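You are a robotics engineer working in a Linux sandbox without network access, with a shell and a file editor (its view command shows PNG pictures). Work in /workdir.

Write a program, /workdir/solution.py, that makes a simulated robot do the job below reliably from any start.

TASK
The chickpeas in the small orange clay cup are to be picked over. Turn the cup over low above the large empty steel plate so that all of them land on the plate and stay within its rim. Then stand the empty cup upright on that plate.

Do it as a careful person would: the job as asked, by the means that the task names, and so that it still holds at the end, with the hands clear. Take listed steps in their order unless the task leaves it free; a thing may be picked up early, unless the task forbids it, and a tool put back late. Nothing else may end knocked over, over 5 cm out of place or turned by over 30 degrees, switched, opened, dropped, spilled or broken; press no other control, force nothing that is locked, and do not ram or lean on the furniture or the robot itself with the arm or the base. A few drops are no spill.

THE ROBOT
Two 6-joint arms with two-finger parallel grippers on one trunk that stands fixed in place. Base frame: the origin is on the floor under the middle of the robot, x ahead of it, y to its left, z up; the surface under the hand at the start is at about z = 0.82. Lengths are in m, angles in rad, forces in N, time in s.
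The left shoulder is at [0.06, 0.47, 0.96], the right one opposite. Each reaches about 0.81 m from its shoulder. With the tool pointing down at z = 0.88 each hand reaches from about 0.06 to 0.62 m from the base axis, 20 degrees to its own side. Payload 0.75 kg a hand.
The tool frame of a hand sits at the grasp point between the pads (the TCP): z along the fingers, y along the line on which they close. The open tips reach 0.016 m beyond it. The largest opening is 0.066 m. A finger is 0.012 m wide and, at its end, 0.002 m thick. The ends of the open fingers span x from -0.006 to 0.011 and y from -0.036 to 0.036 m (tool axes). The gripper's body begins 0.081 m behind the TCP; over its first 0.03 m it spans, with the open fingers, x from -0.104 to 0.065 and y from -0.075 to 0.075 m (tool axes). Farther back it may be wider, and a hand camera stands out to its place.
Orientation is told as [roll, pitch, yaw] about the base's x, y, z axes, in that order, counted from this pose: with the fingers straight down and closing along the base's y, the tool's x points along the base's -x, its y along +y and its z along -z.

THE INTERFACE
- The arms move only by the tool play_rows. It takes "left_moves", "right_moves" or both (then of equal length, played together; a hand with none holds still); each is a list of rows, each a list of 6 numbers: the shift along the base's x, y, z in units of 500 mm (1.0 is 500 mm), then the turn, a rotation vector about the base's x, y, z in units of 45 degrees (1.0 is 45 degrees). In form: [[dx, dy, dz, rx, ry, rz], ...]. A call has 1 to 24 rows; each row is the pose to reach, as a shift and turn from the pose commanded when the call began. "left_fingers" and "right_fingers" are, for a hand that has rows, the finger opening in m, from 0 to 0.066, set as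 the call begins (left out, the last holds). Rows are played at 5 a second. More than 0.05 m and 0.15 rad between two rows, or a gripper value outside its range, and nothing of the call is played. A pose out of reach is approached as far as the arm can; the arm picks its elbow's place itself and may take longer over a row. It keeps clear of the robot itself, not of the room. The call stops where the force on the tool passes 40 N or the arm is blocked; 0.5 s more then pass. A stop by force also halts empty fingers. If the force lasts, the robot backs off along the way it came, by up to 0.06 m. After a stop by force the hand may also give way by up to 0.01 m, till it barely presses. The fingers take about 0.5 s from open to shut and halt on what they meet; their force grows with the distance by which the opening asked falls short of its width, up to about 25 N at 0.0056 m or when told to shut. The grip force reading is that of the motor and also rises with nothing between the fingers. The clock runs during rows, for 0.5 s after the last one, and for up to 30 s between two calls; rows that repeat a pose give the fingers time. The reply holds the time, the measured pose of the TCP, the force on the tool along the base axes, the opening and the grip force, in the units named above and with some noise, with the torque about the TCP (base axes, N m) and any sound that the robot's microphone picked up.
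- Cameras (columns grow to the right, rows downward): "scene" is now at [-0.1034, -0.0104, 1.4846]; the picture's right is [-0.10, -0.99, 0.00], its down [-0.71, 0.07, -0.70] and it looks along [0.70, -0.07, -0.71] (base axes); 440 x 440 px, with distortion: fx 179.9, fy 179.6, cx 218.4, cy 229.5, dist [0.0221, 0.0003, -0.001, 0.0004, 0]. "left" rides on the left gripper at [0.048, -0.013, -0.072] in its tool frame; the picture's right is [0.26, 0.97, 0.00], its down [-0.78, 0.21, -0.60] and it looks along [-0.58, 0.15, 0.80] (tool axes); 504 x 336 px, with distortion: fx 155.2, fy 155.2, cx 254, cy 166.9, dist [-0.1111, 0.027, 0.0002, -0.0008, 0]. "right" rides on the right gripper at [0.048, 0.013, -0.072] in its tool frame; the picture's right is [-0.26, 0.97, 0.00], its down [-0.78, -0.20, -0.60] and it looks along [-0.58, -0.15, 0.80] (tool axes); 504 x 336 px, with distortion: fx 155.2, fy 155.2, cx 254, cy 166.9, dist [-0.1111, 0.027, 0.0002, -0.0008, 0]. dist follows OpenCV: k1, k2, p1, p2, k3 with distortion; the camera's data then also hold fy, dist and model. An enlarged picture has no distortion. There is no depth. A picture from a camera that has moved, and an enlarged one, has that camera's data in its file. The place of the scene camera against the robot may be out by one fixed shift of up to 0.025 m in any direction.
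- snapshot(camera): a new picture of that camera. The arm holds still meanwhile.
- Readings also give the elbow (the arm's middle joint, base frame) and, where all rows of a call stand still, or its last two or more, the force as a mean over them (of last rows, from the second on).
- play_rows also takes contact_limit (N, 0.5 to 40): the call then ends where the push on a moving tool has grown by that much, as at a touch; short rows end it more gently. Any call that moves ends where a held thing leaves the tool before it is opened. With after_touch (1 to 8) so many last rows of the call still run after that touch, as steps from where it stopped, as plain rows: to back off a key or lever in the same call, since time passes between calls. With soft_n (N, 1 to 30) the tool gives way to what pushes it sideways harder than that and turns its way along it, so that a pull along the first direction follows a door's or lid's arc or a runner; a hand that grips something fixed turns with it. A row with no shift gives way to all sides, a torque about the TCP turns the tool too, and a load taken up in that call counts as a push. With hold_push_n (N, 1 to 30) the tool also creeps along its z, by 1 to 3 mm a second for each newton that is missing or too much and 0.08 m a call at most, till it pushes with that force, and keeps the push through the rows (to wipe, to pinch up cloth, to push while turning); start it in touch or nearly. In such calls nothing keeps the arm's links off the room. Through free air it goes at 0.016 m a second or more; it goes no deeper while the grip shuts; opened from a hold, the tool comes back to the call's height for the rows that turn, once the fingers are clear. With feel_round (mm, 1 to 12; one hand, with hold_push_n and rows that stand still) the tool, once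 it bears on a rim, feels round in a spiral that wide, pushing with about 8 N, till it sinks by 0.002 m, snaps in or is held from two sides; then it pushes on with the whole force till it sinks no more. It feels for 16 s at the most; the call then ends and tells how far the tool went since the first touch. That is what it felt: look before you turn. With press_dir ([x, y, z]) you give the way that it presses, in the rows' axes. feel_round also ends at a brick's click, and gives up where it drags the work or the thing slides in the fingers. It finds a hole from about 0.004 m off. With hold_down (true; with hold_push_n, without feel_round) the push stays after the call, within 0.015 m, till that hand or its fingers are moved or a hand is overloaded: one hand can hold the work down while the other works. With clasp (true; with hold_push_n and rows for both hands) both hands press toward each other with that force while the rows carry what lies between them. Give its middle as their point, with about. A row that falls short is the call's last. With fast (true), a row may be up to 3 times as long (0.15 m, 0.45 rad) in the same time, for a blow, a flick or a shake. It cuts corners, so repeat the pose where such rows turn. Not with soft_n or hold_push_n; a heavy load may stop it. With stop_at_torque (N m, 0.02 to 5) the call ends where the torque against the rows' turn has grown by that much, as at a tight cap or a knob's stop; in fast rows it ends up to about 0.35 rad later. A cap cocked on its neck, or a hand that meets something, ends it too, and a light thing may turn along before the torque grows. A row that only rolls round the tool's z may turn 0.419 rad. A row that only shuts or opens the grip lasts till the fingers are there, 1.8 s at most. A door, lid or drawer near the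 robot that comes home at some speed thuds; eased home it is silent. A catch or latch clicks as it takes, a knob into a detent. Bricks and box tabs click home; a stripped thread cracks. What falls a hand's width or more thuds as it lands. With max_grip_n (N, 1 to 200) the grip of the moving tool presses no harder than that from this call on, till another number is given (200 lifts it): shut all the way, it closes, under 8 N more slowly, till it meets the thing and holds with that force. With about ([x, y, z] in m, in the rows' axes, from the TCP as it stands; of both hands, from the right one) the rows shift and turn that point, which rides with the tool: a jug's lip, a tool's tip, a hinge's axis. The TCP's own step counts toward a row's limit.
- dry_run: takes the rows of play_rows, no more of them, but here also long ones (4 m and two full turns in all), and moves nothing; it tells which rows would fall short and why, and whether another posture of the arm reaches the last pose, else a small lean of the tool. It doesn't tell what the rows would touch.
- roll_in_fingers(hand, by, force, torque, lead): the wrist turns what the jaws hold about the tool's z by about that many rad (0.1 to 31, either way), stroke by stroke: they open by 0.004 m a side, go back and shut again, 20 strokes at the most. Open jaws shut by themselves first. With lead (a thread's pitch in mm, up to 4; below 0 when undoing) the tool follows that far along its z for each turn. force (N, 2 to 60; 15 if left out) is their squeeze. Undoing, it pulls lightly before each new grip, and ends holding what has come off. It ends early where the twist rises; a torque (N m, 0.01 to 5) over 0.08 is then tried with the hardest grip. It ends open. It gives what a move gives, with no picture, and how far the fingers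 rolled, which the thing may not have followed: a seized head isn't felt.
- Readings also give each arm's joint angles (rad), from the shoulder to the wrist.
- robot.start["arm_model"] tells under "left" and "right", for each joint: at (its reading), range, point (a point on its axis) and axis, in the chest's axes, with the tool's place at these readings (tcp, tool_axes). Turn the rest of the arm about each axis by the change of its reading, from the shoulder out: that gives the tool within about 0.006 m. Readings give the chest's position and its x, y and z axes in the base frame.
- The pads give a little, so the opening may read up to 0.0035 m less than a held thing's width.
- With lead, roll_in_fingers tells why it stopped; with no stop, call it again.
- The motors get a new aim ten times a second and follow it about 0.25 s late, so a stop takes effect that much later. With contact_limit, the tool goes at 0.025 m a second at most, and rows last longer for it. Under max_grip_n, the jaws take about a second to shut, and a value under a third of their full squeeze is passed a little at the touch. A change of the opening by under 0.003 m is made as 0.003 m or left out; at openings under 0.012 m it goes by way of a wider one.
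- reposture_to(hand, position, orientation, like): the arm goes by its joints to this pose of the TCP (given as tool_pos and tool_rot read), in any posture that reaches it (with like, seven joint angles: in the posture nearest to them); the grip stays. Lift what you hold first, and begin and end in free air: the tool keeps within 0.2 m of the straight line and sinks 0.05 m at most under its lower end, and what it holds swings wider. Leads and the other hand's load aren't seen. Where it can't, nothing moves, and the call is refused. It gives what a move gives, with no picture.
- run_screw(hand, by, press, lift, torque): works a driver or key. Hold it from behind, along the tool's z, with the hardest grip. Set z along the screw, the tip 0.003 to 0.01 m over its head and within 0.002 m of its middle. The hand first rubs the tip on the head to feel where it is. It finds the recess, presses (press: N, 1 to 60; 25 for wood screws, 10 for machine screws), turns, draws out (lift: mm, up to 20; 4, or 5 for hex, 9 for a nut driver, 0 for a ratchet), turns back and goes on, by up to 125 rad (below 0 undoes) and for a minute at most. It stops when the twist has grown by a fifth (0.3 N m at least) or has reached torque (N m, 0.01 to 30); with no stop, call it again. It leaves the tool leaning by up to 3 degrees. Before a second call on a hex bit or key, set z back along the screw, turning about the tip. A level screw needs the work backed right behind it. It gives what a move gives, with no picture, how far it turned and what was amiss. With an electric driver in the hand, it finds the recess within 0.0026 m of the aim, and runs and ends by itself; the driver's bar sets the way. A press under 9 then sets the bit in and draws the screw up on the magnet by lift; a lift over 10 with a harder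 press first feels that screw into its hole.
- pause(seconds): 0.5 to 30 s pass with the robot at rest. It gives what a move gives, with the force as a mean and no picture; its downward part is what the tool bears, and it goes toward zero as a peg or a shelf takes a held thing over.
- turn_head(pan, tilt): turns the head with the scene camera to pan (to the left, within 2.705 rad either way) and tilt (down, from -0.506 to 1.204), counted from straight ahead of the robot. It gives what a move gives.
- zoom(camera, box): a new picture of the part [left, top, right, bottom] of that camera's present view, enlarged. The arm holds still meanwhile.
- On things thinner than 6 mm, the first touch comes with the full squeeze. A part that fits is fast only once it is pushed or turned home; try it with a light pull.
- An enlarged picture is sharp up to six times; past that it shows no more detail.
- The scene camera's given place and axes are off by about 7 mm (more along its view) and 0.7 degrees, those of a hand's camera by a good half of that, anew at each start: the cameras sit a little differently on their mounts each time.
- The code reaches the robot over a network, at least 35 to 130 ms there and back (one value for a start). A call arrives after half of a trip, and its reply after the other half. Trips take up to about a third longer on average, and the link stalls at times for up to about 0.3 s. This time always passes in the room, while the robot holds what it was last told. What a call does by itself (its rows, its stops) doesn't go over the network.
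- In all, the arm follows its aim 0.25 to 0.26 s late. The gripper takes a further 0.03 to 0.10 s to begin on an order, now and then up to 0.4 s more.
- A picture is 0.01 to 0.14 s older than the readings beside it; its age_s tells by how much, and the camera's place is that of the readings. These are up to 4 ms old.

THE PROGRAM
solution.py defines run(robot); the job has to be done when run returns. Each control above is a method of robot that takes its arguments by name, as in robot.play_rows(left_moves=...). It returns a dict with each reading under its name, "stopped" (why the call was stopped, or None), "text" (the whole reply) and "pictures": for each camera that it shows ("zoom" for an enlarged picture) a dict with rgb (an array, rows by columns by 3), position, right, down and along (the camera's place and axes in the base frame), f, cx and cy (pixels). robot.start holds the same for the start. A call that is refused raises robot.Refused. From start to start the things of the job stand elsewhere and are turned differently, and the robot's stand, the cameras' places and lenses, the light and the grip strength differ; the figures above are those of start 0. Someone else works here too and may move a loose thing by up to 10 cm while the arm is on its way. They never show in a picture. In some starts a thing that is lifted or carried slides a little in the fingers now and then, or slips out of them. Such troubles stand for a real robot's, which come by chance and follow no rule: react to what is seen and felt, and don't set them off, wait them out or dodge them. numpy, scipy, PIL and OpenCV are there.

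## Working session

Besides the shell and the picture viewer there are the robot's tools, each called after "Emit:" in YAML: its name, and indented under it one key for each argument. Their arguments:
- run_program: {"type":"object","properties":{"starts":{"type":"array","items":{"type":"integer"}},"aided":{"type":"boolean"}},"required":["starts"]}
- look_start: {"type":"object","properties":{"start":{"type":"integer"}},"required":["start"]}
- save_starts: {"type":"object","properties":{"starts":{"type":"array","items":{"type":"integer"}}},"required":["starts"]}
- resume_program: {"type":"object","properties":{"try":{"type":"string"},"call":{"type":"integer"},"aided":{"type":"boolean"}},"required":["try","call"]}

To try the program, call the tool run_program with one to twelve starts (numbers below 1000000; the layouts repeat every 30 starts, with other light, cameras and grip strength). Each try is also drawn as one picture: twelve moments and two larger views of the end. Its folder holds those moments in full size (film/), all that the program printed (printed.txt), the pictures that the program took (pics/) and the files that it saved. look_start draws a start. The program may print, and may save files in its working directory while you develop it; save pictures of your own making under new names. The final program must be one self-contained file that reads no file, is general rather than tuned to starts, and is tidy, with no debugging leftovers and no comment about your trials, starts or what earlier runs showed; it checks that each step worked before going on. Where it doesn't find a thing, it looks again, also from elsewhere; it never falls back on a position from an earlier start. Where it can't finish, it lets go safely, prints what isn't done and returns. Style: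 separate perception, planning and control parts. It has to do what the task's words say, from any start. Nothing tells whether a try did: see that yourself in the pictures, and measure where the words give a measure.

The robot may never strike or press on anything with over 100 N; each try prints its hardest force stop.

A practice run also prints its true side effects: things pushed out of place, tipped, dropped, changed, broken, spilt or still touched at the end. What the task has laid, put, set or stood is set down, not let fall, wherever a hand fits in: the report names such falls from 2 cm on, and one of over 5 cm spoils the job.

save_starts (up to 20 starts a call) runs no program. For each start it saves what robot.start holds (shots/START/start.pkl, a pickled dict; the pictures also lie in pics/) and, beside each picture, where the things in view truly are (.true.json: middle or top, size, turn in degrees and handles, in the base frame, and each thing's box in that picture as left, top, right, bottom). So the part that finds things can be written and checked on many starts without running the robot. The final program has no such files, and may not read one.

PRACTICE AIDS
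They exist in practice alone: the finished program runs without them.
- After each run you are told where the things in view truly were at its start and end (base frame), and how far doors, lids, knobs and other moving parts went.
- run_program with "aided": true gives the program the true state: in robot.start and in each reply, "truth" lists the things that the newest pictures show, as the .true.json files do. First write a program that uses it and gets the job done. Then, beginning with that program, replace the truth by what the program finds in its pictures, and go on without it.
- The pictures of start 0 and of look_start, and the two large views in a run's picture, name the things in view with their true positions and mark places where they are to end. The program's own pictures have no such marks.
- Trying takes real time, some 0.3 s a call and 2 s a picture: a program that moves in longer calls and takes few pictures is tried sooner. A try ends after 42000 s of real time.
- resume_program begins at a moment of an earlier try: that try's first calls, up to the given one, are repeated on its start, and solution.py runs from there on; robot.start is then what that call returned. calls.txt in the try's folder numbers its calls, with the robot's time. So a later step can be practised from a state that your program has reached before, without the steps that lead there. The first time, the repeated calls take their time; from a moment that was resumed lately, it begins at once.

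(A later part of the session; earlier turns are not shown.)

View /workdir/pics/a.png

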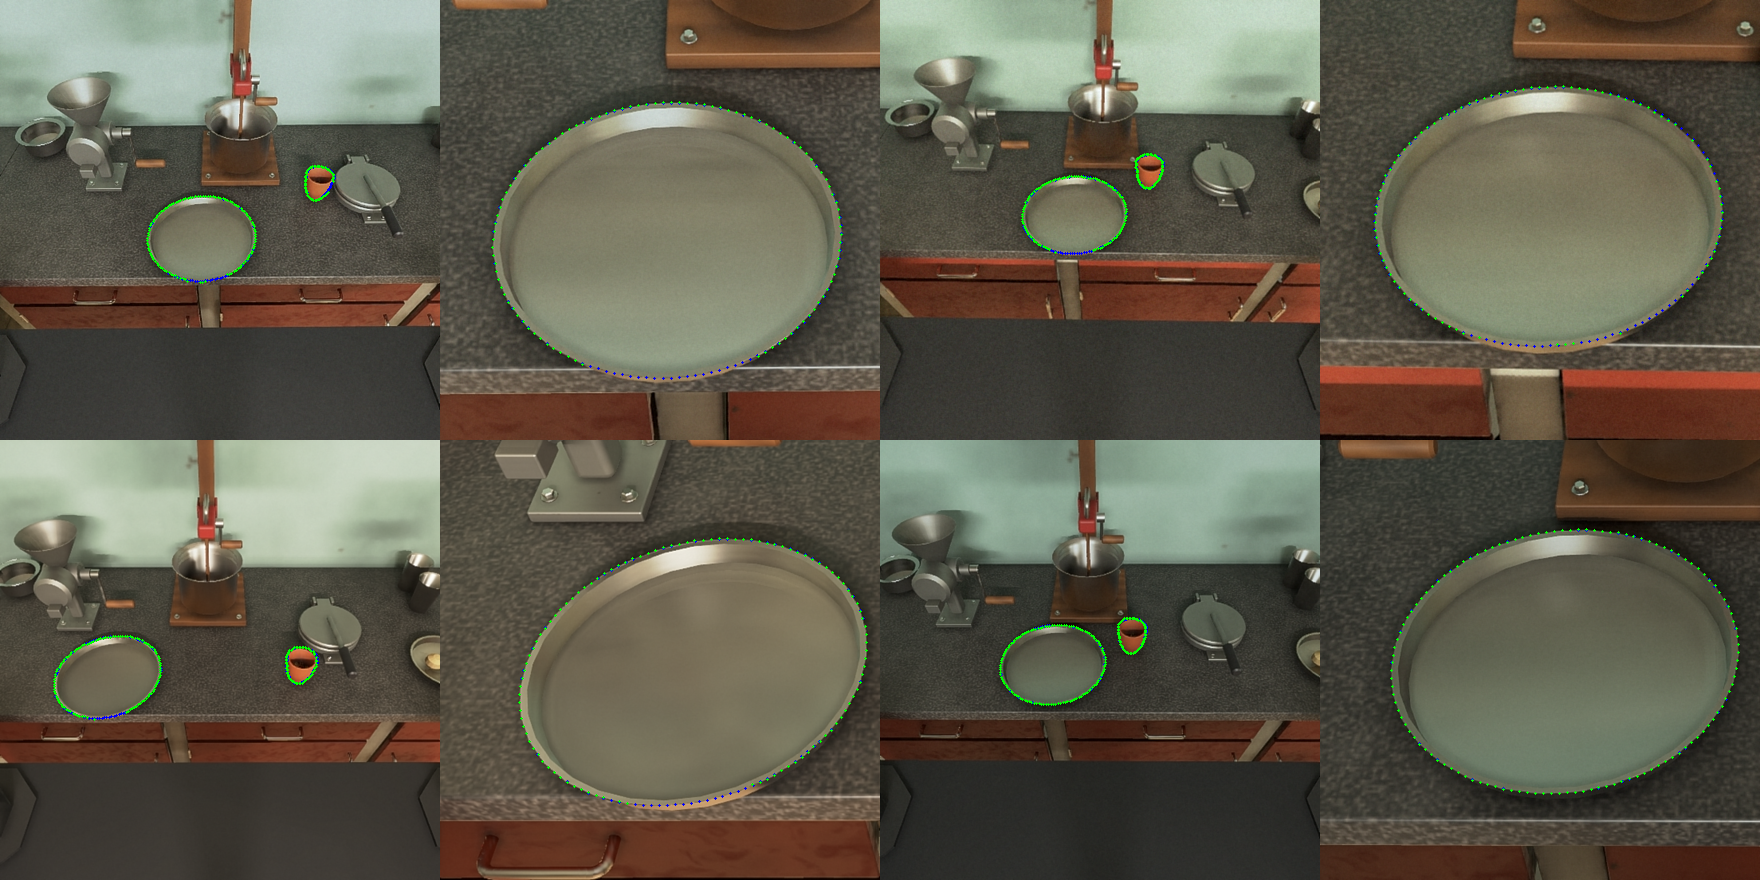

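```bash
cd /workdir && ls -la . src dev runs | head -100 && cat src/a_head.py
```

```text
.:
total 52
drwxr-xr-x  8 agent agent 4096 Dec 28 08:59 .
drwxr-xr-x 22 root  root  4096 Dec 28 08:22 ..
drwxr-xr-x  2 agent agent 4096 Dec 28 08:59 dev
drwxr-xr-x  2 agent agent 4096 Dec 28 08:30 pics
drwxr-xr-x 21 agent agent 4096 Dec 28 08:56 runs
drwxr-xr-x 22 agent agent 4096 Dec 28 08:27 shots
-rw-r--r--  1 agent agent 9881 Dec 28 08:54 solution.py
drwxr-xr-x  2 agent agent 4096 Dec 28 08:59 src
drwxr-xr-x  3 agent agent 4096 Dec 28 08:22 start0
-rw-r--r--  1 agent agent  596 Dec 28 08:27 summ.py

dev:
total 68
drwxr-xr-x 2 agent agent 4096 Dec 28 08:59 .
drwxr-xr-x 8 agent agent 4096 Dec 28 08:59 ..
-rw-r--r-- 1 agent agent 2777 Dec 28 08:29 base.py
-rw-r--r-- 1 agent agent 1092 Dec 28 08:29 e1.py
-rw-r--r-- 1 agent agent 1673 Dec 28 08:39 e2.py
-rw-r--r-- 1 agent agent 1164 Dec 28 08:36 e3.py
-rw-r--r-- 1 agent agent 1589 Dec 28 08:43 e4.py
-rw-r--r-- 1 agent agent 1892 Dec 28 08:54 e5.py
-rw-r--r-- 1 agent agent 3661 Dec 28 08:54 jb.py
-rw-r--r-- 1 agent agent 1551 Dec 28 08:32 kin.py
-rw-r--r-- 1 agent agent  768 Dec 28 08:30 mont.py
-rw-r--r-- 1 agent agent 1329 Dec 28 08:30 prof.py
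-rw-r--r-- 1 agent agent  448 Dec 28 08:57 show.py
-rw-r--r-- 1 agent agent 4803 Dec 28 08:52 t.py
-rw-r--r-- 1 agent agent 1171 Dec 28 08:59 t1.py
-rw-r--r-- 1 agent agent  751 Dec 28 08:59 tp.py

runs:
total 84
drwxr-xr-x 21 agent agent 4096 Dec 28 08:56 .
drwxr-xr-x  8 agent agent 4096 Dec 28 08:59 ..
drwxr-xr-x  4 agent agent 4096 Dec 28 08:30 002_start4
drwxr-xr-x  4 agent agent 4096 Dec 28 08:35 003_start4
drwxr-xr-x  4 agent agent 4096 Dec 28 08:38 004_start4
drwxr-xr-x  4 agent agent 4096 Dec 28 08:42 005_start4
drwxr-xr-x  4 agent agent 4096 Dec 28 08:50 006_start19
drwxr-xr-x  4 agent agent 4096 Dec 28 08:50 006_start4
drwxr-xr-x  4 agent agent 4096 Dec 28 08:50 006_start8
drwxr-xr-x  4 agent agent 4096 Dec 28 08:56 007_start0
drwxr-xr-x  4 agent agent 4096 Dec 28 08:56 007_start1
drwxr-xr-x  4 agent agent 4096 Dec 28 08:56 007_start10
drwxr-xr-x  4 agent agent 4096 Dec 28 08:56 007_start12
drwxr-xr-x  4 agent agent 4096 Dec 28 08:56 007_start14
drwxr-xr-x  4 agent agent 4096 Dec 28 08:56 007_start16
drwxr-xr-x  4 agent agent 4096 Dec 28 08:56 007_start2
drwxr-xr-x  4 agent agent 4096 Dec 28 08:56 007_start3
drwxr-xr-x  4 agent agent 4096 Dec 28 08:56 007_start5
drwxr-xr-x  4 agent agent 4096 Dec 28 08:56 007_start6
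drwxr-xr-x  4 agent agent 4096 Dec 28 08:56 007_start7
drwxr-xr-x  4 agent agent 4096 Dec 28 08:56 007_start9

src:
total 28
drwxr-xr-x 2 agent agent 4096 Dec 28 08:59 .
drwxr-xr-x 8 agent agent 4096 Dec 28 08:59 ..
-rw-r--r-- 1 agent agent 5840 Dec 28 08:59 a_head.py
-rw-r--r-- 1 agent agent 8560 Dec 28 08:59 b_view.py
"""Turn a cup of chickpeas over above a steel plate, then stand it on that plate.

The parts, in order: geometry, perception, planning, control and the job itself.
Lengths are in m and angles in rad.  A pose is a pair (position, rotation matrix).
"""
import copy
from dataclasses import dataclass

import cv2
import numpy as np
from scipy import ndimage
from scipy.optimize import least_squares
from scipy.spatial.transform import Rotation

UP = np.array([0.0, 0.0, 1.0])
COUNTER_Z = 0.82

CUP_PROFILE = ((0.0, 0.018), (0.030, 0.0297), (0.070, 0.0338))  # (height, radius)
CUP_HEIGHT, CUP_RADIUS = CUP_PROFILE[-1]
PLATE_RADIUS = 0.129
PLATE_FLOOR_RADIUS = 0.114
PLATE_FLOOR_Z = COUNTER_Z + 0.007
PLATE_RIM_Z = COUNTER_Z + 0.026

OPEN = 0.066
TOOL_DOWN = np.diag([-1.0, 1.0, -1.0])  # the tool's axes at roll, pitch, yaw = 0


class Failure(Exception):
    """A step that cannot be completed."""


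# ---------------------------------------------------------------------- geometry

def turn(vector):
    return Rotation.from_rotvec(vector).as_matrix()


def turn_between(first, second):
    """The rotation vector, in outer axes, that takes one orientation to another."""
    return Rotation.from_matrix(second @ first.T).as_rotvec()


def about_y(angle):
    c, s = np.cos(angle), np.sin(angle)
    return np.array([[c, 0.0, s], [0.0, 1.0, 0.0], [-s, 0.0, c]])


def about_z(angle):
    c, s = np.cos(angle), np.sin(angle)
    return np.array([[c, -s, 0.0], [s, c, 0.0], [0.0, 0.0, 1.0]])


def tool_axes(heading, pitch, roll=0.0):
    """Fingers along a heading, pitched down from level; at no roll the camera is below."""
    return about_z(heading) @ about_y(np.pi / 2 + pitch) @ about_z(roll)


def level(heading):
    return np.array([np.cos(heading), np.sin(heading), 0.0])


def bearing(vector):
    return np.arctan2(vector[1], vector[0])


def at_height(point, z):
    return np.array([point[0], point[1], z])


def apart(first, second):
    """The distance between points as seen from above."""
    return np.linalg.norm(np.asarray(first)[..., :2] - np.asarray(second)[..., :2], axis=-1)


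def circle(radius, z, count=32):
    angles = np.linspace(0, 2 * np.pi, count, endpoint=False)
    return np.c_[radius * np.cos(angles), radius * np.sin(angles), np.full(count, z)]


def lattice(*axes):
    return np.stack(np.meshgrid(*axes, indexing="ij"), -1).reshape(-1, len(axes))


def span(half, step):
    return np.arange(-round(half / step), round(half / step) + 1) * step


def placed(pose, points):
    return pose[0] + points @ pose[1].T


def compose(outer, inner):
    return outer[0] + outer[1] @ inner[0], outer[1] @ inner[1]


def inverse(pose):
    return -pose[1].T @ pose[0], pose[1].T


def shifted(pose, shift):
    return pose[0] + shift, pose[1]


def tilt_of(axes):
    return np.arccos(np.clip(axes[2, 2], -1, 1))


def straight(first, second, step, angle_step):
    """Poses along the straight way from one pose (left out) to another."""
    shift, rotation = second[0] - first[0], turn_between(first[1], second[1])
    count = max(1, int(np.ceil(max(np.linalg.norm(shift) / step,
                                   np.linalg.norm(rotation) / angle_step))))
    return [(first[0] + shift * k, turn(rotation * k) @ first[1])
            for k in np.arange(1, count + 1) / count]


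class Kinematics:
    """One arm: yaw, shoulder, elbow and a spherical wrist (roll, bend, roll)."""

    MOVING = [0, 1, 3, 4, 5, 6]

    def __init__(self, start, side):
        model = start["arm_model"][side]
        points, axes = np.array(model["point"]), np.array(model["axis"])
        upper = points[3] - points[1]
        self.shoulder = points[1] + start["chest position"]
        self.upper_arm = np.linalg.norm(upper)
        self.forearm = np.linalg.norm(points[5] - points[3])
        self.hand = np.linalg.norm(model["tcp"] - points[5])
        self.crook = np.arctan2(upper @ np.cross(axes[1], UP), upper[2]) - model["at"][1]
        sense = np.sign(axes[0, 2])
        self.sense = np.array([sense, 1, 1, sense, 1, sense])
        self.limits = np.array(model["range"])[self.MOVING]

    def from_reading(self, reading):
        return np.array(reading)[self.MOVING] * self.sense

    def to_reading(self, joints):
        return np.insert(joints * self.sense, 2, 0.0).tolist()

    def pose(self, joints):
        yaw = about_z(joints[0])
        upper = yaw @ about_y(joints[1] + self.crook)
        fore = yaw @ about_y(joints[1] + joints[2])
        axes = fore @ about_z(joints[3]) @ about_y(joints[4]) @ about_z(joints[5])
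        return (self.shoulder + upper[:, 2] * self.upper_arm + fore[:, 2] * self.forearm
                + axes[:, 2] * self.hand), axes

    def stretch(self, pose):
        """The wrist's distance from the shoulder as a share of the most it can be."""
        wrist = pose[0] - pose[1][:, 2] * self.hand
        return np.linalg.norm(wrist - self.shoulder) / (self.upper_arm + self.forearm)

    def joints(self, pose):
        """The elbow-up solution with the wrist bent forward, or None."""
        if not 0.2 < self.stretch(pose) < 0.996:
            return None
        wrist = pose[0] - pose[1][:, 2] * self.hand - self.shoulder
        a, b, d = self.upper_arm, self.forearm, np.linalg.norm(wrist)
        yaw, slant = bearing(wrist), np.arccos(wrist[2] / d)
        shoulder = slant - np.arccos((a * a + d * d - b * b) / (2 * a * d)) - self.crook
        fore = slant + np.arccos((b * b + d * d - a * a) / (2 * b * d))
        rest = (about_z(yaw) @ about_y(fore)).T @ pose[1]
        joints = np.array([yaw, shoulder, fore - shoulder, bearing(rest[:, 2]), tilt_of(rest),
                           np.arctan2(rest[2, 1], -rest[2, 0])])
        inside = (joints > self.limits[:, 0] + 0.04) & (joints < self.limits[:, 1] - 0.04)
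        return joints if inside.all() else None
```

```bash
cd /workdir && cat src/b_view.py && cat dev/tp.py dev/show.py dev/mont.py
```

```text
# -------------------------------------------------------------------- perception

class View:
    """A picture and its camera."""

    def __init__(self, picture):
        self.rgb = picture["rgb"].astype(np.float32)
        self.pose = (np.array(picture["position"], float),
                     np.c_[picture["right"], picture["down"], picture["along"]].astype(float))
        self.focal = np.array([picture["f"], picture.get("fy", picture["f"])], float)
        self.centre = np.array([picture["cx"], picture["cy"]], float)
        self.radial = picture["dist"][:2] if picture.get("dist") is not None else (0.0, 0.0)
        self.size = np.array(self.rgb.shape[1::-1])

    def seen_from(self, pose):
        view = copy.copy(self)
        view.pose = pose
        return view

    def project(self, points):
        local = (points - self.pose[0]) @ self.pose[1]
        plane = local[..., :2] / np.maximum(local[..., 2:], 1e-3)
        square = np.minimum((plane ** 2).sum(-1, keepdims=True), 4.0)
        plane = plane * (1 + self.radial[0] * square + self.radial[1] * square ** 2)
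        return self.centre + self.focal * plane

    def pixels_per_m(self, point):
        return self.focal[0] / max((point - self.pose[0]) @ self.pose[1][:, 2], 0.03)

    def holds(self, pixels):
        return ((pixels > 1) & (pixels < self.size - 2)).all(-1)

    def box_round(self, points):
        """The part of the picture that holds the points, or None if they are outside it."""
        pixels = self.project(points)
        low = np.clip(pixels.min(0), 0, self.size).astype(int)
        high = np.clip(pixels.max(0) + 1, 0, self.size).astype(int)
        return [*low.tolist(), *high.tolist()] if (high - low).min() >= 12 else None

    def brightness(self):
        return self.rgb.mean(-1)

    def redness(self):
        """About 0.2 on the clay, lit or shaded, and about 0 on anything grey."""
        rgb = blurred(self.rgb, 0.8)
        return (rgb[..., 0] - rgb[..., 1]) / (rgb.sum(-1) + 60)


def blurred(image, sigma):
    return cv2.GaussianBlur(image, (0, 0), sigma)


def sample(image, pixels):
    return ndimage.map_coordinates(image, [pixels[..., 1], pixels[..., 0]], order=1,
                                   mode="nearest")


def normals_of(tangents):
    normals = np.c_[tangents[:, 1], -tangents[:, 0]]
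    return normals / (np.linalg.norm(normals, axis=1, keepdims=True) + 1e-9)


def convex_outline(view, pose, corners, count=72):
    """Points of a convex body, in its own axes, spread evenly along its silhouette,
    and the silhouette's outward normals in the picture."""
    pixels = view.project(placed(pose, corners))
    hull = cv2.convexHull(pixels.astype(np.float32), returnPoints=False)[:, 0]
    hull = np.r_[hull, hull[0]]
    sides = np.diff(pixels[hull], axis=0)
    run = np.r_[0, np.cumsum(np.linalg.norm(sides, axis=1))]
    where = (np.arange(count) + 0.5) / count * run[-1]
    side = np.clip(np.searchsorted(run, where) - 1, 0, len(sides) - 1)
    share = ((where - run[side]) / (np.diff(run)[side] + 1e-9))[:, None]
    points = corners[hull[side]] * (1 - share) + corners[hull[side + 1]] * share
    return points, normals_of(sides[side])


@dataclass
class Edges:
    """Model points with the edges that were found for them in a picture."""
    points: np.ndarray
    normals: np.ndarray
    pixels: np.ndarray

    def misfit(self, view, pose):
        """How far each point lies from its edge, in m at the point's distance."""
        points = placed(pose, self.points)
        off = ((view.project(points) - self.pixels) * self.normals).sum(1)
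        return off / view.pixels_per_m(points.mean(0))

    def only(self, keep):
        return Edges(self.points[keep], self.normals[keep], self.pixels[keep])


def find_edges(view, image, pose, outline, reach, least, either_way=False):
    """Along each normal of an outline, the steepest fall of the image within reach."""
    points, normals = outline
    pixels = view.project(placed(pose, points))
    reach = max(2.5, reach * view.pixels_per_m(placed(pose, points).mean(0)))
    steps = span(reach + 1.5, 0.5)
    profile = sample(image, pixels[:, None] + steps[:, None] * normals[:, None])
    fall, steps = profile[:, :-6] - profile[:, 6:], steps[3:-3]
    fall = np.abs(fall) if either_way else fall
    rows = np.arange(len(points))
    best = np.clip((fall * (1 - 0.4 * (steps / reach) ** 2)).argmax(1), 1, len(steps) - 2)
    before, peak, after = (fall[rows, best + k] for k in (-1, 0, 1))
    fine = np.clip((after - before) / (2 * np.maximum(2 * peak - before - after, 1e-9)), -1, 1)
    found = pixels + (steps[best] + 0.5 * fine)[:, None] * normals
    return Edges(points, normals, found).only((peak > least) & view.holds(found))


@dataclass
class Fit:
    pose: tuple
    edges: Edges
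    support: float  # the share of the outline that lies on edges


def fit_outline(view, image, outline_at, pose, leeway, reaches, least, either_way=False):
    """Shift and tilt a model until its outline lies on the edges of an image.
    The leeway is how far it may be expected to go: along x, y, z and about x, y."""
    def moved(change):
        change = change * leeway
        return pose[0] + change[:3], pose[1] @ turn([change[3], change[4], 0.0])

    leeway, change = np.array(leeway), np.zeros(5)
    grain = max(0.0004, 0.4 / view.pixels_per_m(pose[0]))
    for reach in reaches:
        outline = outline_at(view, moved(change))
        edges = find_edges(view, image, moved(change), outline, reach, least, either_way)
        if len(edges.points) < 8:
            return Fit(moved(change), edges, 0.0)
        scale = max(grain, reach / 5)

        def residuals(trial):
            off = edges.misfit(view, moved(trial)) / scale
            return np.r_[np.sign(off) * np.sqrt(np.log1p(off ** 2)), trial]

        change = least_squares(residuals, change, max_nfev=25).x
    edges = edges.only(np.abs(edges.misfit(view, moved(change))) < 2.5 * grain)
    return Fit(moved(change), edges, len(edges.points) / len(outline[0]))


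CUP_CORNERS = np.concatenate([circle(radius, z, 48) for z, radius in CUP_PROFILE])
CUP_MIDDLE = UP * CUP_HEIGHT * 0.55


def cup_outline(view, pose):
    return convex_outline(view, pose, CUP_CORNERS)


def cup_likeness(view, redness, feet, axes):
    """For each place of the foot: how much redder it is inside the outline than outside."""
    middle = np.median(feet, axis=0)
    spokes = (cup_outline(view, (middle, axes))[0][::2] - CUP_MIDDLE) @ axes.T
    swing = bearing((feet - view.pose[0]).T) - bearing(middle - view.pose[0])
    spokes = np.einsum("nij,kj->nki", turn(np.outer(swing, UP)), spokes)
    centres = (feet + axes @ CUP_MIDDLE)[:, None]
    inner, outer = (view.project(centres + k * spokes) for k in (0.82, 1.2))
    contrast = np.clip(sample(redness, inner) - sample(redness, outer), -0.05, 0.12)
    return (contrast * view.holds(inner)).mean(1)


def find_cup(view, feet, leeway, axes=np.eye(3)):
    """The cup's fit near the likeliest of the given places of its foot, or None."""
    feet = feet[view.holds(view.project(feet + axes @ CUP_MIDDLE))]
    if not len(feet):
        return None
    redness = view.redness()
    likeness = cup_likeness(view, redness, feet, axes)
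    if likeness.max() < 0.04:
        return None
    fit = fit_outline(view, redness, cup_outline, (feet[likeness.argmax()], axes), leeway,
                      (0.008, 0.005, 0.003, 0.0015), least=0.012)
    return fit if fit.support > 0.5 else None


PLATE_RIM = circle(PLATE_RADIUS, 0.0, 96)


def plate_outline(view, pose):
    return convex_outline(view, pose, PLATE_RIM, 120)


def rim_likeness(view, centres):
    """For each centre: how well the picture shows a brighter disc with the rim's edge."""
    shade = np.log(blurred(view.brightness(), 0.8) + 20)
    rim = PLATE_RIM[::2]
    inner, outer = (view.project(centres[:, None] + k * rim) for k in (0.965, 1.035))
    contrast = np.clip(sample(shade, inner) - sample(shade, outer), -0.1, 0.25)
    return (contrast * view.holds(outer)).mean(1)


def find_plate(view, centres):
    """The fit of the large plate's rim near the likeliest of the centres, or None."""
    likeness = rim_likeness(view, centres)
    if likeness.max() < 0.06:
        return None
    fit = fit_outline(view, np.log(blurred(view.brightness(), 0.7) + 20), plate_outline,
                      (centres[likeness.argmax()], np.eye(3)), (0.02, 0.02, 0.02, 1e-5, 1e-5),
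                      (0.008, 0.005, 0.003), least=0.06)
    return fit if fit.support > 0.4 else None


import sys,time; sys.path.insert(0,'dev')
exec(open('src/a_head.py').read()+open('src/b_view.py').read())
from show import *
np.set_printoptions(suppress=True,linewidth=200,precision=1)
def truth(r,name):
    c=[x for x in r['truth'] if x['name']==name]; return np.array(max(c,key=lambda x:x.get('size',[0])[0])['centre'])
def draw(v,fits,k=1):
    im=cv2.resize(v.rgb.astype(np.uint8),None,fx=k,fy=k,interpolation=cv2.INTER_CUBIC)
    for f,ol in fits:
        if f is None: continue
        for u in v.project(placed(f.pose,ol(v,f.pose)[0])): cv2.circle(im,tuple(np.round((u+.5)*k-.5).astype(int)),1,(0,0,255),-1)
        for u in f.edges.pixels: cv2.circle(im,tuple(np.round((u+.5)*k-.5).astype(int)),1,(0,255,0),-1)
    return Image.fromarray(im)
import sys,pickle,glob
sys.path.insert(0,'dev')
from mont import mont
from PIL import Image
def load(run,s): return pickle.load(open(f'runs/{run}_start{s}/log.pkl','rb'))
def pic(L,tag): return [list(r['pictures'].values())[0] for t,r in L if t==tag][0]
S=[0,1,2,3,5,6,7,9,10,12,14,16]
if __name__=='__main__':
    mont([Image.fromarray(pic(load('007',s),t)['rgb']) for s in S for t in sys.argv[3:]],'pics/a.png',int(sys.argv[1]),int(sys.argv[2]))
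import sys
from PIL import Image, ImageDraw
def mont(files,out,cols=4,w=440):
    ims=[Image.open(f).convert('RGB') if isinstance(f,str) else f for f in files]
    ims=[im.resize((w,int(im.height*w/im.width)),Image.LANCZOS) for im in ims]
    rows=[ims[i:i+cols] for i in range(0,len(ims),cols)]
    W=Image.new('RGB',(w*min(cols,len(ims)),sum(max(i.height for i in r) for r in rows))); y=0;k=0
    for r in rows:
        for j,im in enumerate(r):
            W.paste(im,(j*w,y))
            if isinstance(files[k],str): ImageDraw.Draw(W).text((j*w+3,y+3),'/'.join(files[k].split('/')[-3:]),fill=(255,255,0))
            k+=1
        y+=max(i.height for i in r)
    W.save(out)
if __name__=='__main__': mont(sys.argv[4:],sys.argv[1],int(sys.argv[2]),int(sys.argv[3]))
```

```bash
cd /workdir && cat solution.py; cat dev/jb.py
```

```text
import numpy as np, pickle
from scipy.spatial.transform import Rotation as Rot
R0=np.diag([-1.,1.,-1.])
def rotm(rpy): return Rot.from_euler('xyz',rpy).as_matrix()@R0
def tool(az,pitch,roll=0.):
    """az: heading of fingers, pitch: down from level, roll about tool z (0: camera below)"""
    z=np.array([np.cos(az)*np.cos(pitch),np.sin(az)*np.cos(pitch),-np.sin(pitch)])
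    y=np.array([-np.sin(az),np.cos(az),0.]); x=np.cross(y,z)
    return np.c_[x,y,z]@Rot.from_rotvec([0,0,roll]).as_matrix()
class Rb:
    def __init__(s,robot): s.r=robot; s.last=robot.start; s.log=[]; s.note('start',robot.start)
    def note(s,tag,r):
        s.log.append((tag,r))
        if 'left_tool_pos' in r: s.last=r
        return r
    def pose(s,h): return np.array(s.last[h+'_tool_pos']),rotm(s.last[h+'_tool_rot'])
    def path(s,h,poses,step=0.03,ang=0.12,fingers=None,hold=1,**kw):
        p0,Q0=s.pose(h); pts=[]; p,Q=p0,Q0
        for p1,Q1 in poses:
            p1=np.array(p1,float); rv=Rot.from_matrix(Q1@Q.T).as_rotvec()
            n=max(1,int(np.ceil(max(np.linalg.norm(p1-p)/step,np.linalg.norm(rv)/ang))))
            for i in range(1,n+1): pts.append((p+(p1-p)*i/n,Rot.from_rotvec(rv*i/n).as_matrix()@Q))
            p,Q=p1,Q1
        pts+= [pts[-1]]*hold
        pb,Qb=p0,Q0
        while pts:
            ch=pts[:24]
            k=next((i for i,(a,b) in enumerate(ch) if Rot.from_matrix(b@Qb.T).magnitude()>2.9),len(ch))
            ch=pts[:k]; pts=pts[k:]
            rows=[[*((a-pb)/.5),*(Rot.from_matrix(b@Qb.T).as_rotvec()/(np.pi/4))] for a,b in ch]
            args={h+'_moves':[[float(v) for v in r] for r in rows],**kw}
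            if fingers is not None: args[h+'_fingers']=fingers
            r=s.note('move',s.r.play_rows(**args)); pb,Qb=ch[-1]
            if r['stopped']: print('STOP',r['stopped']); break
        p,Q=s.pose(h)
        print(h,'err',np.round((p-poses[-1][0])*1000,1),np.round(np.degrees(Rot.from_matrix(Q@poses[-1][1].T).as_rotvec()),1),'q',r[h+'_joint angles'],'F',r[h+'_wrist_force'],'gap',r[h+'_finger_gap'],r[h+'_grasp_force'],'pics',list(r.get('pictures',{})))
        return r
    def snap(s,c,tag='snap'): return s.note(tag,s.r.snapshot(camera=c))
    def zoom_at(s,P,half,tag='zoom',cam='scene',view=None):
        c=view or s.log[0][1]['pictures']['scene']
        d=np.array(P)-c['position']; z=d@c['along']; u=c['cx']+c['f']*(d@c['right'])/z; v=c['cy']+c['f']*(d@c['down'])/z
        return s.note(tag,s.r.zoom(camera=cam,box=[int(u-half),int(v-half),int(u-half)+2*half,int(v-half)+2*half]))
    def save(s): pickle.dump(s.log,open('log.pkl','wb'))
def truth(r,name):
    t=r['truth']; t=t['things'] if isinstance(t,dict) else t
    c=[x for x in t if x['name']==name]
    return max(c,key=lambda x:x.get('size',[0])[0]) if c else None
def rz(a): c,s=np.cos(a),np.sin(a); return np.array([[c,-s,0],[s,c,0],[0,0,1.]])
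def ry(a): c,s=np.cos(a),np.sin(a); return np.array([[c,0,s],[0,1.,0],[-s,0,c]])
def wrap(a): return (a+np.pi)%(2*np.pi)-np.pi
class Arm:
    USED=[0,1,3,4,5,6]
    def __init__(s,start,h):
        m=start['arm_model'][h]; pt=np.array(m['point']); ax=np.array(m['axis']); at=m['at']
        s.S=pt[1]+start['chest position']; up=pt[3]-pt[1]
        s.l1=np.linalg.norm(up); s.l2=np.linalg.norm(pt[5]-pt[3]); s.l3=np.linalg.norm(m['tcp']-pt[5])
        s.bend=np.arccos(up[2]/s.l1)-at[1] if up[:2]@np.cross(ax[1],[0,0,1])[:2]>0 else -np.arccos(up[2]/s.l1)-at[1]
        s.sign=np.array([ax[0,2],1,1,ax[0,2],1,ax[0,2]]); s.rng=np.array(m['range'])[s.USED]
    def q(s,reading): return np.array(reading)[s.USED]*s.sign
    def full(s,q): return [float(v) for v in np.insert(q*s.sign,2,0.)]
    def fk(s,q):
        B=rz(q[0]); F=B@ry(q[1]+q[2]); R=F@rz(q[3])@ry(q[4])@rz(q[5])
        return s.S+(B@ry(q[1]+s.bend))[:,2]*s.l1+F[:,2]*s.l2+R[:,2]*s.l3,R
    def ik(s,p,R):
        w=p-R[:,2]*s.l3-s.S; d=np.linalg.norm(w)
        if d>s.l1+s.l2-.004 or d<.1: return []
        a=np.arctan2(w[1],w[0]); zen=np.arccos(w[2]/d)
        q2=zen-np.arccos((s.l1**2+d*d-s.l2**2)/(2*s.l1*d))-s.bend
        f=zen+np.arccos((s.l2**2+d*d-s.l1**2)/(2*s.l2*d))
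        W=(rz(a)@ry(f)).T@R
        b=np.arccos(np.clip(W[2,2],-1,1)); u=np.arctan2(W[1,2],W[0,2]); v=np.arctan2(W[2,1],-W[2,0])
        return [np.array([a,q2,f-q2,u,b,v]),np.array([a,q2,f-q2,wrap(u+np.pi),-b,wrap(v+np.pi)])]
class J(Rb):
    def __init__(s,robot):
        super().__init__(robot); s.A={h:Arm(robot.start,h) for h in('left','right')}
        s.qc={h:s.A[h].q(robot.start[h+'_joint angles']) for h in s.A}
    def sol(s,h,p,R,near=None):
        near=s.qc[h] if near is None else near
        c=s.A[h].ik(np.array(p,float),R)
        return min(c,key=lambda q:np.abs(q-near).sum())
    def jpath(s,h,qs,step=0.03,ang=0.12,fingers=None,hold=1,**kw):
        A=s.A[h]; q=s.qc[h]; pts=[]
        for q1 in qs:
            p,R=A.fk(q); p1,R1=A.fk(q1)
            n=max(1,int(np.ceil(max(np.linalg.norm(p1-p)/step,Rot.from_matrix(R1@R.T).magnitude()/ang,np.abs(q1-q).max()/ang))))
            pts+=[q+(q1-q)*i/n for i in range(1,n+1)]; q=q1
        pts+=[pts[-1]]*hold
        while pts:
            ch=pts[:22]; pts=pts[22:]; pb,Qb=A.fk(s.qc[h])
            rows=[[*((a-pb)/.5),*(Rot.from_matrix(b@Qb.T).as_rotvec()/(np.pi/4))] for a,b in map(A.fk,ch)]
            args={h+'_moves':[[float(v) for v in r] for r in rows],**kw}
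            if fingers is not None: args[h+'_fingers']=fingers
            r=s.note('move',s.r.play_rows(**args)); s.qc[h]=ch[-1]
            if r['stopped']: print('STOP',r['stopped']); break
            if 'out of reach' in r['text']: print([l for l in r['text'].split('\n') if 'out of reach' in l])
        p,Q=s.pose(h); p1,R1=A.fk(s.qc[h])
        if VERB: print(len(s.log)-1,h,p,'err',np.round((p-p1)*1000,1),np.round(np.degrees(Rot.from_matrix(Q@R1.T).as_rotvec()),1),'q',np.round(A.q(r[h+'_joint angles']),2),'dq',np.round(A.q(r[h+'_joint angles'])-s.qc[h],3),'F',r[h+'_wrist_force'],'gap',r[h+'_finger_gap'],r[h+'_grasp_force'])
        return r
    def go(s,h,poses,**kw):
        qs=[];q=s.qc[h]
        for p,R in poses: q=s.sol(h,p,R,q); qs.append(q)
        return s.jpath(h,qs,**kw)
    def hz(s,h,tag='hz'): return s.note(tag,s.r.zoom(camera=h,box=[102,40,402,240]))
np.set_printoptions(suppress=True,linewidth=200)
def rpy(R): return [float(v) for v in Rot.from_matrix(R@R0.T).as_euler('xyz')]
def repost(b,h,q):
    A=b.A[h]; p,R=A.fk(q)
    r=b.note('rep',b.r.reposture_to(hand=h,position=[float(v) for v in p],orientation=rpy(R),like=A.full(q))); b.qc[h]=q
    VERB and print('repost',r['t'],r['stopped'],np.round(A.q(r[h+'_joint angles'])-q,3),np.round(q,2),list(r['pictures']))
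    return r
BAND=np.array([.003,.012,.006,.008,.005,.006])
class K(J):
    """joint-space moves with sag and friction compensation"""
    def __init__(s,robot):
        super().__init__(robot); s.sag={h:np.array([0,.018,.007,0,0,0.]) for h in s.A}; s.dir={h:np.zeros(6) for h in s.A}
    def meas(s,h): return s.A[h].q(s.last[h+'_joint angles'])
    def go(s,h,poses,step=.03,ang=.12,settle=0,**kw):
        A=s.A[h]; q=s.meas(h); p,R=A.fk(q); qs=[]; anchor=q.copy(); d=s.dir[h].copy(); q00=q.copy()
        for p1,R1 in poses:
            p1=np.array(p1,float); rv=Rot.from_matrix(R1@R.T).as_rotvec()
            n=max(1,int(np.ceil(max(np.linalg.norm(p1-p)/step,np.linalg.norm(rv)/ang))))
            for i in range(1,n+1):
                q=s.sol(h,p+(p1-p)*i/n,Rot.from_rotvec(rv*i/n).as_matrix()@R,q)
                mv=np.abs(q-anchor)>.002; d=np.where(mv,np.sign(q-anchor),d); anchor=np.where(mv,q,anchor)
                qs.append(q-s.sag[h]+BAND*d)
            p,R=p1,R1
        r=s.jpath(h,qs,step=.045,ang=.145,**kw); m=s.meas(h); s.dir[h]=d
        s.sag[h]=np.where(np.abs(m-q00)>.004,m-s.qc[h]+BAND*d,s.sag[h])
        e=s.pose(h)[0]-p; VERB and print('   target err',np.round(e*1000,1),'sag',np.round(s.sag[h]*1000))
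        if settle and np.linalg.norm(e)>.002: return s.go(h,poses[-1:],settle=settle-1)
        return r
VERB=False
def zoom_pts(b,cam,view,P,tag):
    d=np.array(P)-view['position']; z=d@view['along']; u=view['cx']+view['f']*(d@view['right'])/z; v=view['cy']+view['f']*(d@view['down'])/z
    H,W=view['rgb'].shape[:2]
    box=[int(max(0,u.min())),int(max(0,v.min())),int(min(W,u.max()+1)),int(min(H,v.max()+1))]
    return b.note(tag,b.r.zoom(camera=cam,box=box))
def ring(c,r,zs): return [[c[0]+r*np.cos(a),c[1]+r*np.sin(a),z] for a in np.linspace(0,6.28,12) for z in zs]
def run(robot):
    b=K(robot)
    cup=np.array(truth(robot.start,'clay cup')['centre'])
    for h,s in(('left',1),('right',-1)): repost(b,h,b.sol(h,[0.29,0.45*s,1.13],tool(0,1.45)))
    b.note('head',robot.turn_head(pan=0.,tilt=.88)); v=b.snap('scene','raw')['pictures']['scene']
    pl=np.array(truth(b.last,'thali plate')['centre']) if truth(b.last,'thali plate')['size'][0]>.2 else np.array(truth(b.log[-1][1],'thali plate')['centre'])
    zoom_pts(b,'scene',v,[[x,y,.82] for x in(.25,.75) for y in(-.48,.48)],'over')
    zoom_pts(b,'scene',v,ring(pl,.16,[.846]),'plate')
    zoom_pts(b,'scene',v,ring(cup,.22,[.82]),'cup')
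    h='left' if np.hypot(cup[0]-.06,cup[1]-.47)<.72 else 'right'; s=1 if h=='left' else -1
    a0=np.arctan2(cup[1]-.47*s,cup[0]-.06); az=a0+.45 if h=='left' else -.2
    th=np.radians(36); Q=tool(az,th); f=np.array([np.cos(az),np.sin(az),0]); f0=np.array([np.cos(a0),np.sin(a0),0])
    def look(tag):
        v=b.snap(h,tag)['pictures'][h]; zoom_pts(b,h,v,ring(cup,.06,[.80,.91]),tag+'z'); return v
    repost(b,h,b.sol(h,cup-f0*0.13+[0,0,0.15],tool(a0,1.2))); look('A')
    b.go(h,[(cup-f*0.08+[0,0,0.15],tool(az,.9)),(cup-f*0.08+[0,0,0.09],Q)]); v=look('B')
    p,R=b.pose(h); zoom_pts(b,h,v,[p+R@[x,y,z] for x in(-.02,.03) for y in(-.055,.055) for z in(0,.02)],'tips')
    b.go(h,[(cup-f*0.06+[0,0,0.022],Q)],step=.015); look('C')
    b.save(); print(h,[r['stopped'] for t,r in b.log if r['stopped']])
class J(Rb):
    def __init__(s,robot):
        super().__init__(robot); s.A={h:Arm(robot.start,h) for h in('left','right')}
        s.qc={h:s.A[h].q(robot.start[h+'_joint angles']) for h in s.A}
    def sol(s,h,p,R,near=None):
        near=s.qc[h] if near is None else near
        c=s.A[h].ik(np.array(p,float),R)
        return min(c,key=lambda q:np.abs(q-near).sum())
    def jpath(s,h,qs,step=0.03,ang=0.12,fingers=None,hold=1,**kw):
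        A=s.A[h]; q=s.qc[h]; pts=[]
        for q1 in qs:
            p,R=A.fk(q); p1,R1=A.fk(q1)
            n=max(1,int(np.ceil(max(np.linalg.norm(p1-p)/step,Rot.from_matrix(R1@R.T).magnitude()/ang,np.abs(q1-q).max()/ang))))
            pts+=[q+(q1-q)*i/n for i in range(1,n+1)]; q=q1
        pts+=[pts[-1]]*hold
        while pts:
            ch=pts[:22]; pts=pts[22:]; pb,Qb=A.fk(s.qc[h])
            rows=[[*((a-pb)/.5),*(Rot.from_matrix(b@Qb.T).as_rotvec()/(np.pi/4))] for a,b in map(A.fk,ch)]
            args={h+'_moves':[[float(v) for v in r] for r in rows],**kw}
            if fingers is not None: args[h+'_fingers']=fingers
            r=s.note('move',s.r.play_rows(**args)); s.qc[h]=ch[-1]
            if r['stopped']: print('STOP',r['stopped']); break
            if 'out of reach' in r['text']: print([l for l in r['text'].split('\n') if 'out of reach' in l])
        p,Q=s.pose(h); p1,R1=A.fk(s.qc[h])
        if VERB: print(len(s.log)-1,h,p,'err',np.round((p-p1)*1000,1),np.round(np.degrees(Rot.from_matrix(Q@R1.T).as_rotvec()),1),'q',np.round(A.q(r[h+'_joint angles']),2),'dq',np.round(A.q(r[h+'_joint angles'])-s.qc[h],3),'F',r[h+'_wrist_force'],'gap',r[h+'_finger_gap'],r[h+'_grasp_force'])
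        return r
    def go(s,h,poses,**kw):
        qs=[];q=s.qc[h]
        for p,R in poses: q=s.sol(h,p,R,q); qs.append(q)
        return s.jpath(h,qs,**kw)
    def hz(s,h,tag='hz'): return s.note(tag,s.r.zoom(camera=h,box=[102,40,402,240]))
np.set_printoptions(suppress=True,linewidth=200)
def rpy(R): return [float(v) for v in Rot.from_matrix(R@R0.T).as_euler('xyz')]
def repost(b,h,q):
    A=b.A[h]; p,R=A.fk(q)
    r=b.note('rep',b.r.reposture_to(hand=h,position=[float(v) for v in p],orientation=rpy(R),like=A.full(q))); b.qc[h]=q
    VERB and print('repost',r['t'],r['stopped'],np.round(A.q(r[h+'_joint angles'])-q,3),np.round(q,2),list(r['pictures']))
    return r
BAND=np.array([.003,.012,.006,.008,.005,.006])
class K(J):
    """joint-space moves with sag and friction compensation"""
    def __init__(s,robot):
        super().__init__(robot); s.sag={h:np.array([0,.018,.007,0,0,0.]) for h in s.A}; s.dir={h:np.zeros(6) for h in s.A}
    def meas(s,h): return s.A[h].q(s.last[h+'_joint angles'])
    def go(s,h,poses,step=.03,ang=.12,settle=0,**kw):
        A=s.A[h]; q=s.meas(h); p,R=A.fk(q); qs=[]; anchor=q.copy(); d=s.dir[h].copy(); q00=q.copy()
        for p1,R1 in poses:
            p1=np.array(p1,float); rv=Rot.from_matrix(R1@R.T).as_rotvec()
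            n=max(1,int(np.ceil(max(np.linalg.norm(p1-p)/step,np.linalg.norm(rv)/ang))))
            for i in range(1,n+1):
                q=s.sol(h,p+(p1-p)*i/n,Rot.from_rotvec(rv*i/n).as_matrix()@R,q)
                mv=np.abs(q-anchor)>.002; d=np.where(mv,np.sign(q-anchor),d); anchor=np.where(mv,q,anchor)
                qs.append(q-s.sag[h]+BAND*d)
            p,R=p1,R1
        r=s.jpath(h,qs,step=.045,ang=.145,**kw); m=s.meas(h); s.dir[h]=d
        s.sag[h]=np.where(np.abs(m-q00)>.004,m-s.qc[h]+BAND*d,s.sag[h])
        e=s.pose(h)[0]-p; VERB and print('   target err',np.round(e*1000,1),'sag',np.round(s.sag[h]*1000))
        if settle and np.linalg.norm(e)>.002: return s.go(h,poses[-1:],settle=settle-1)
        return r
VERB=False
```

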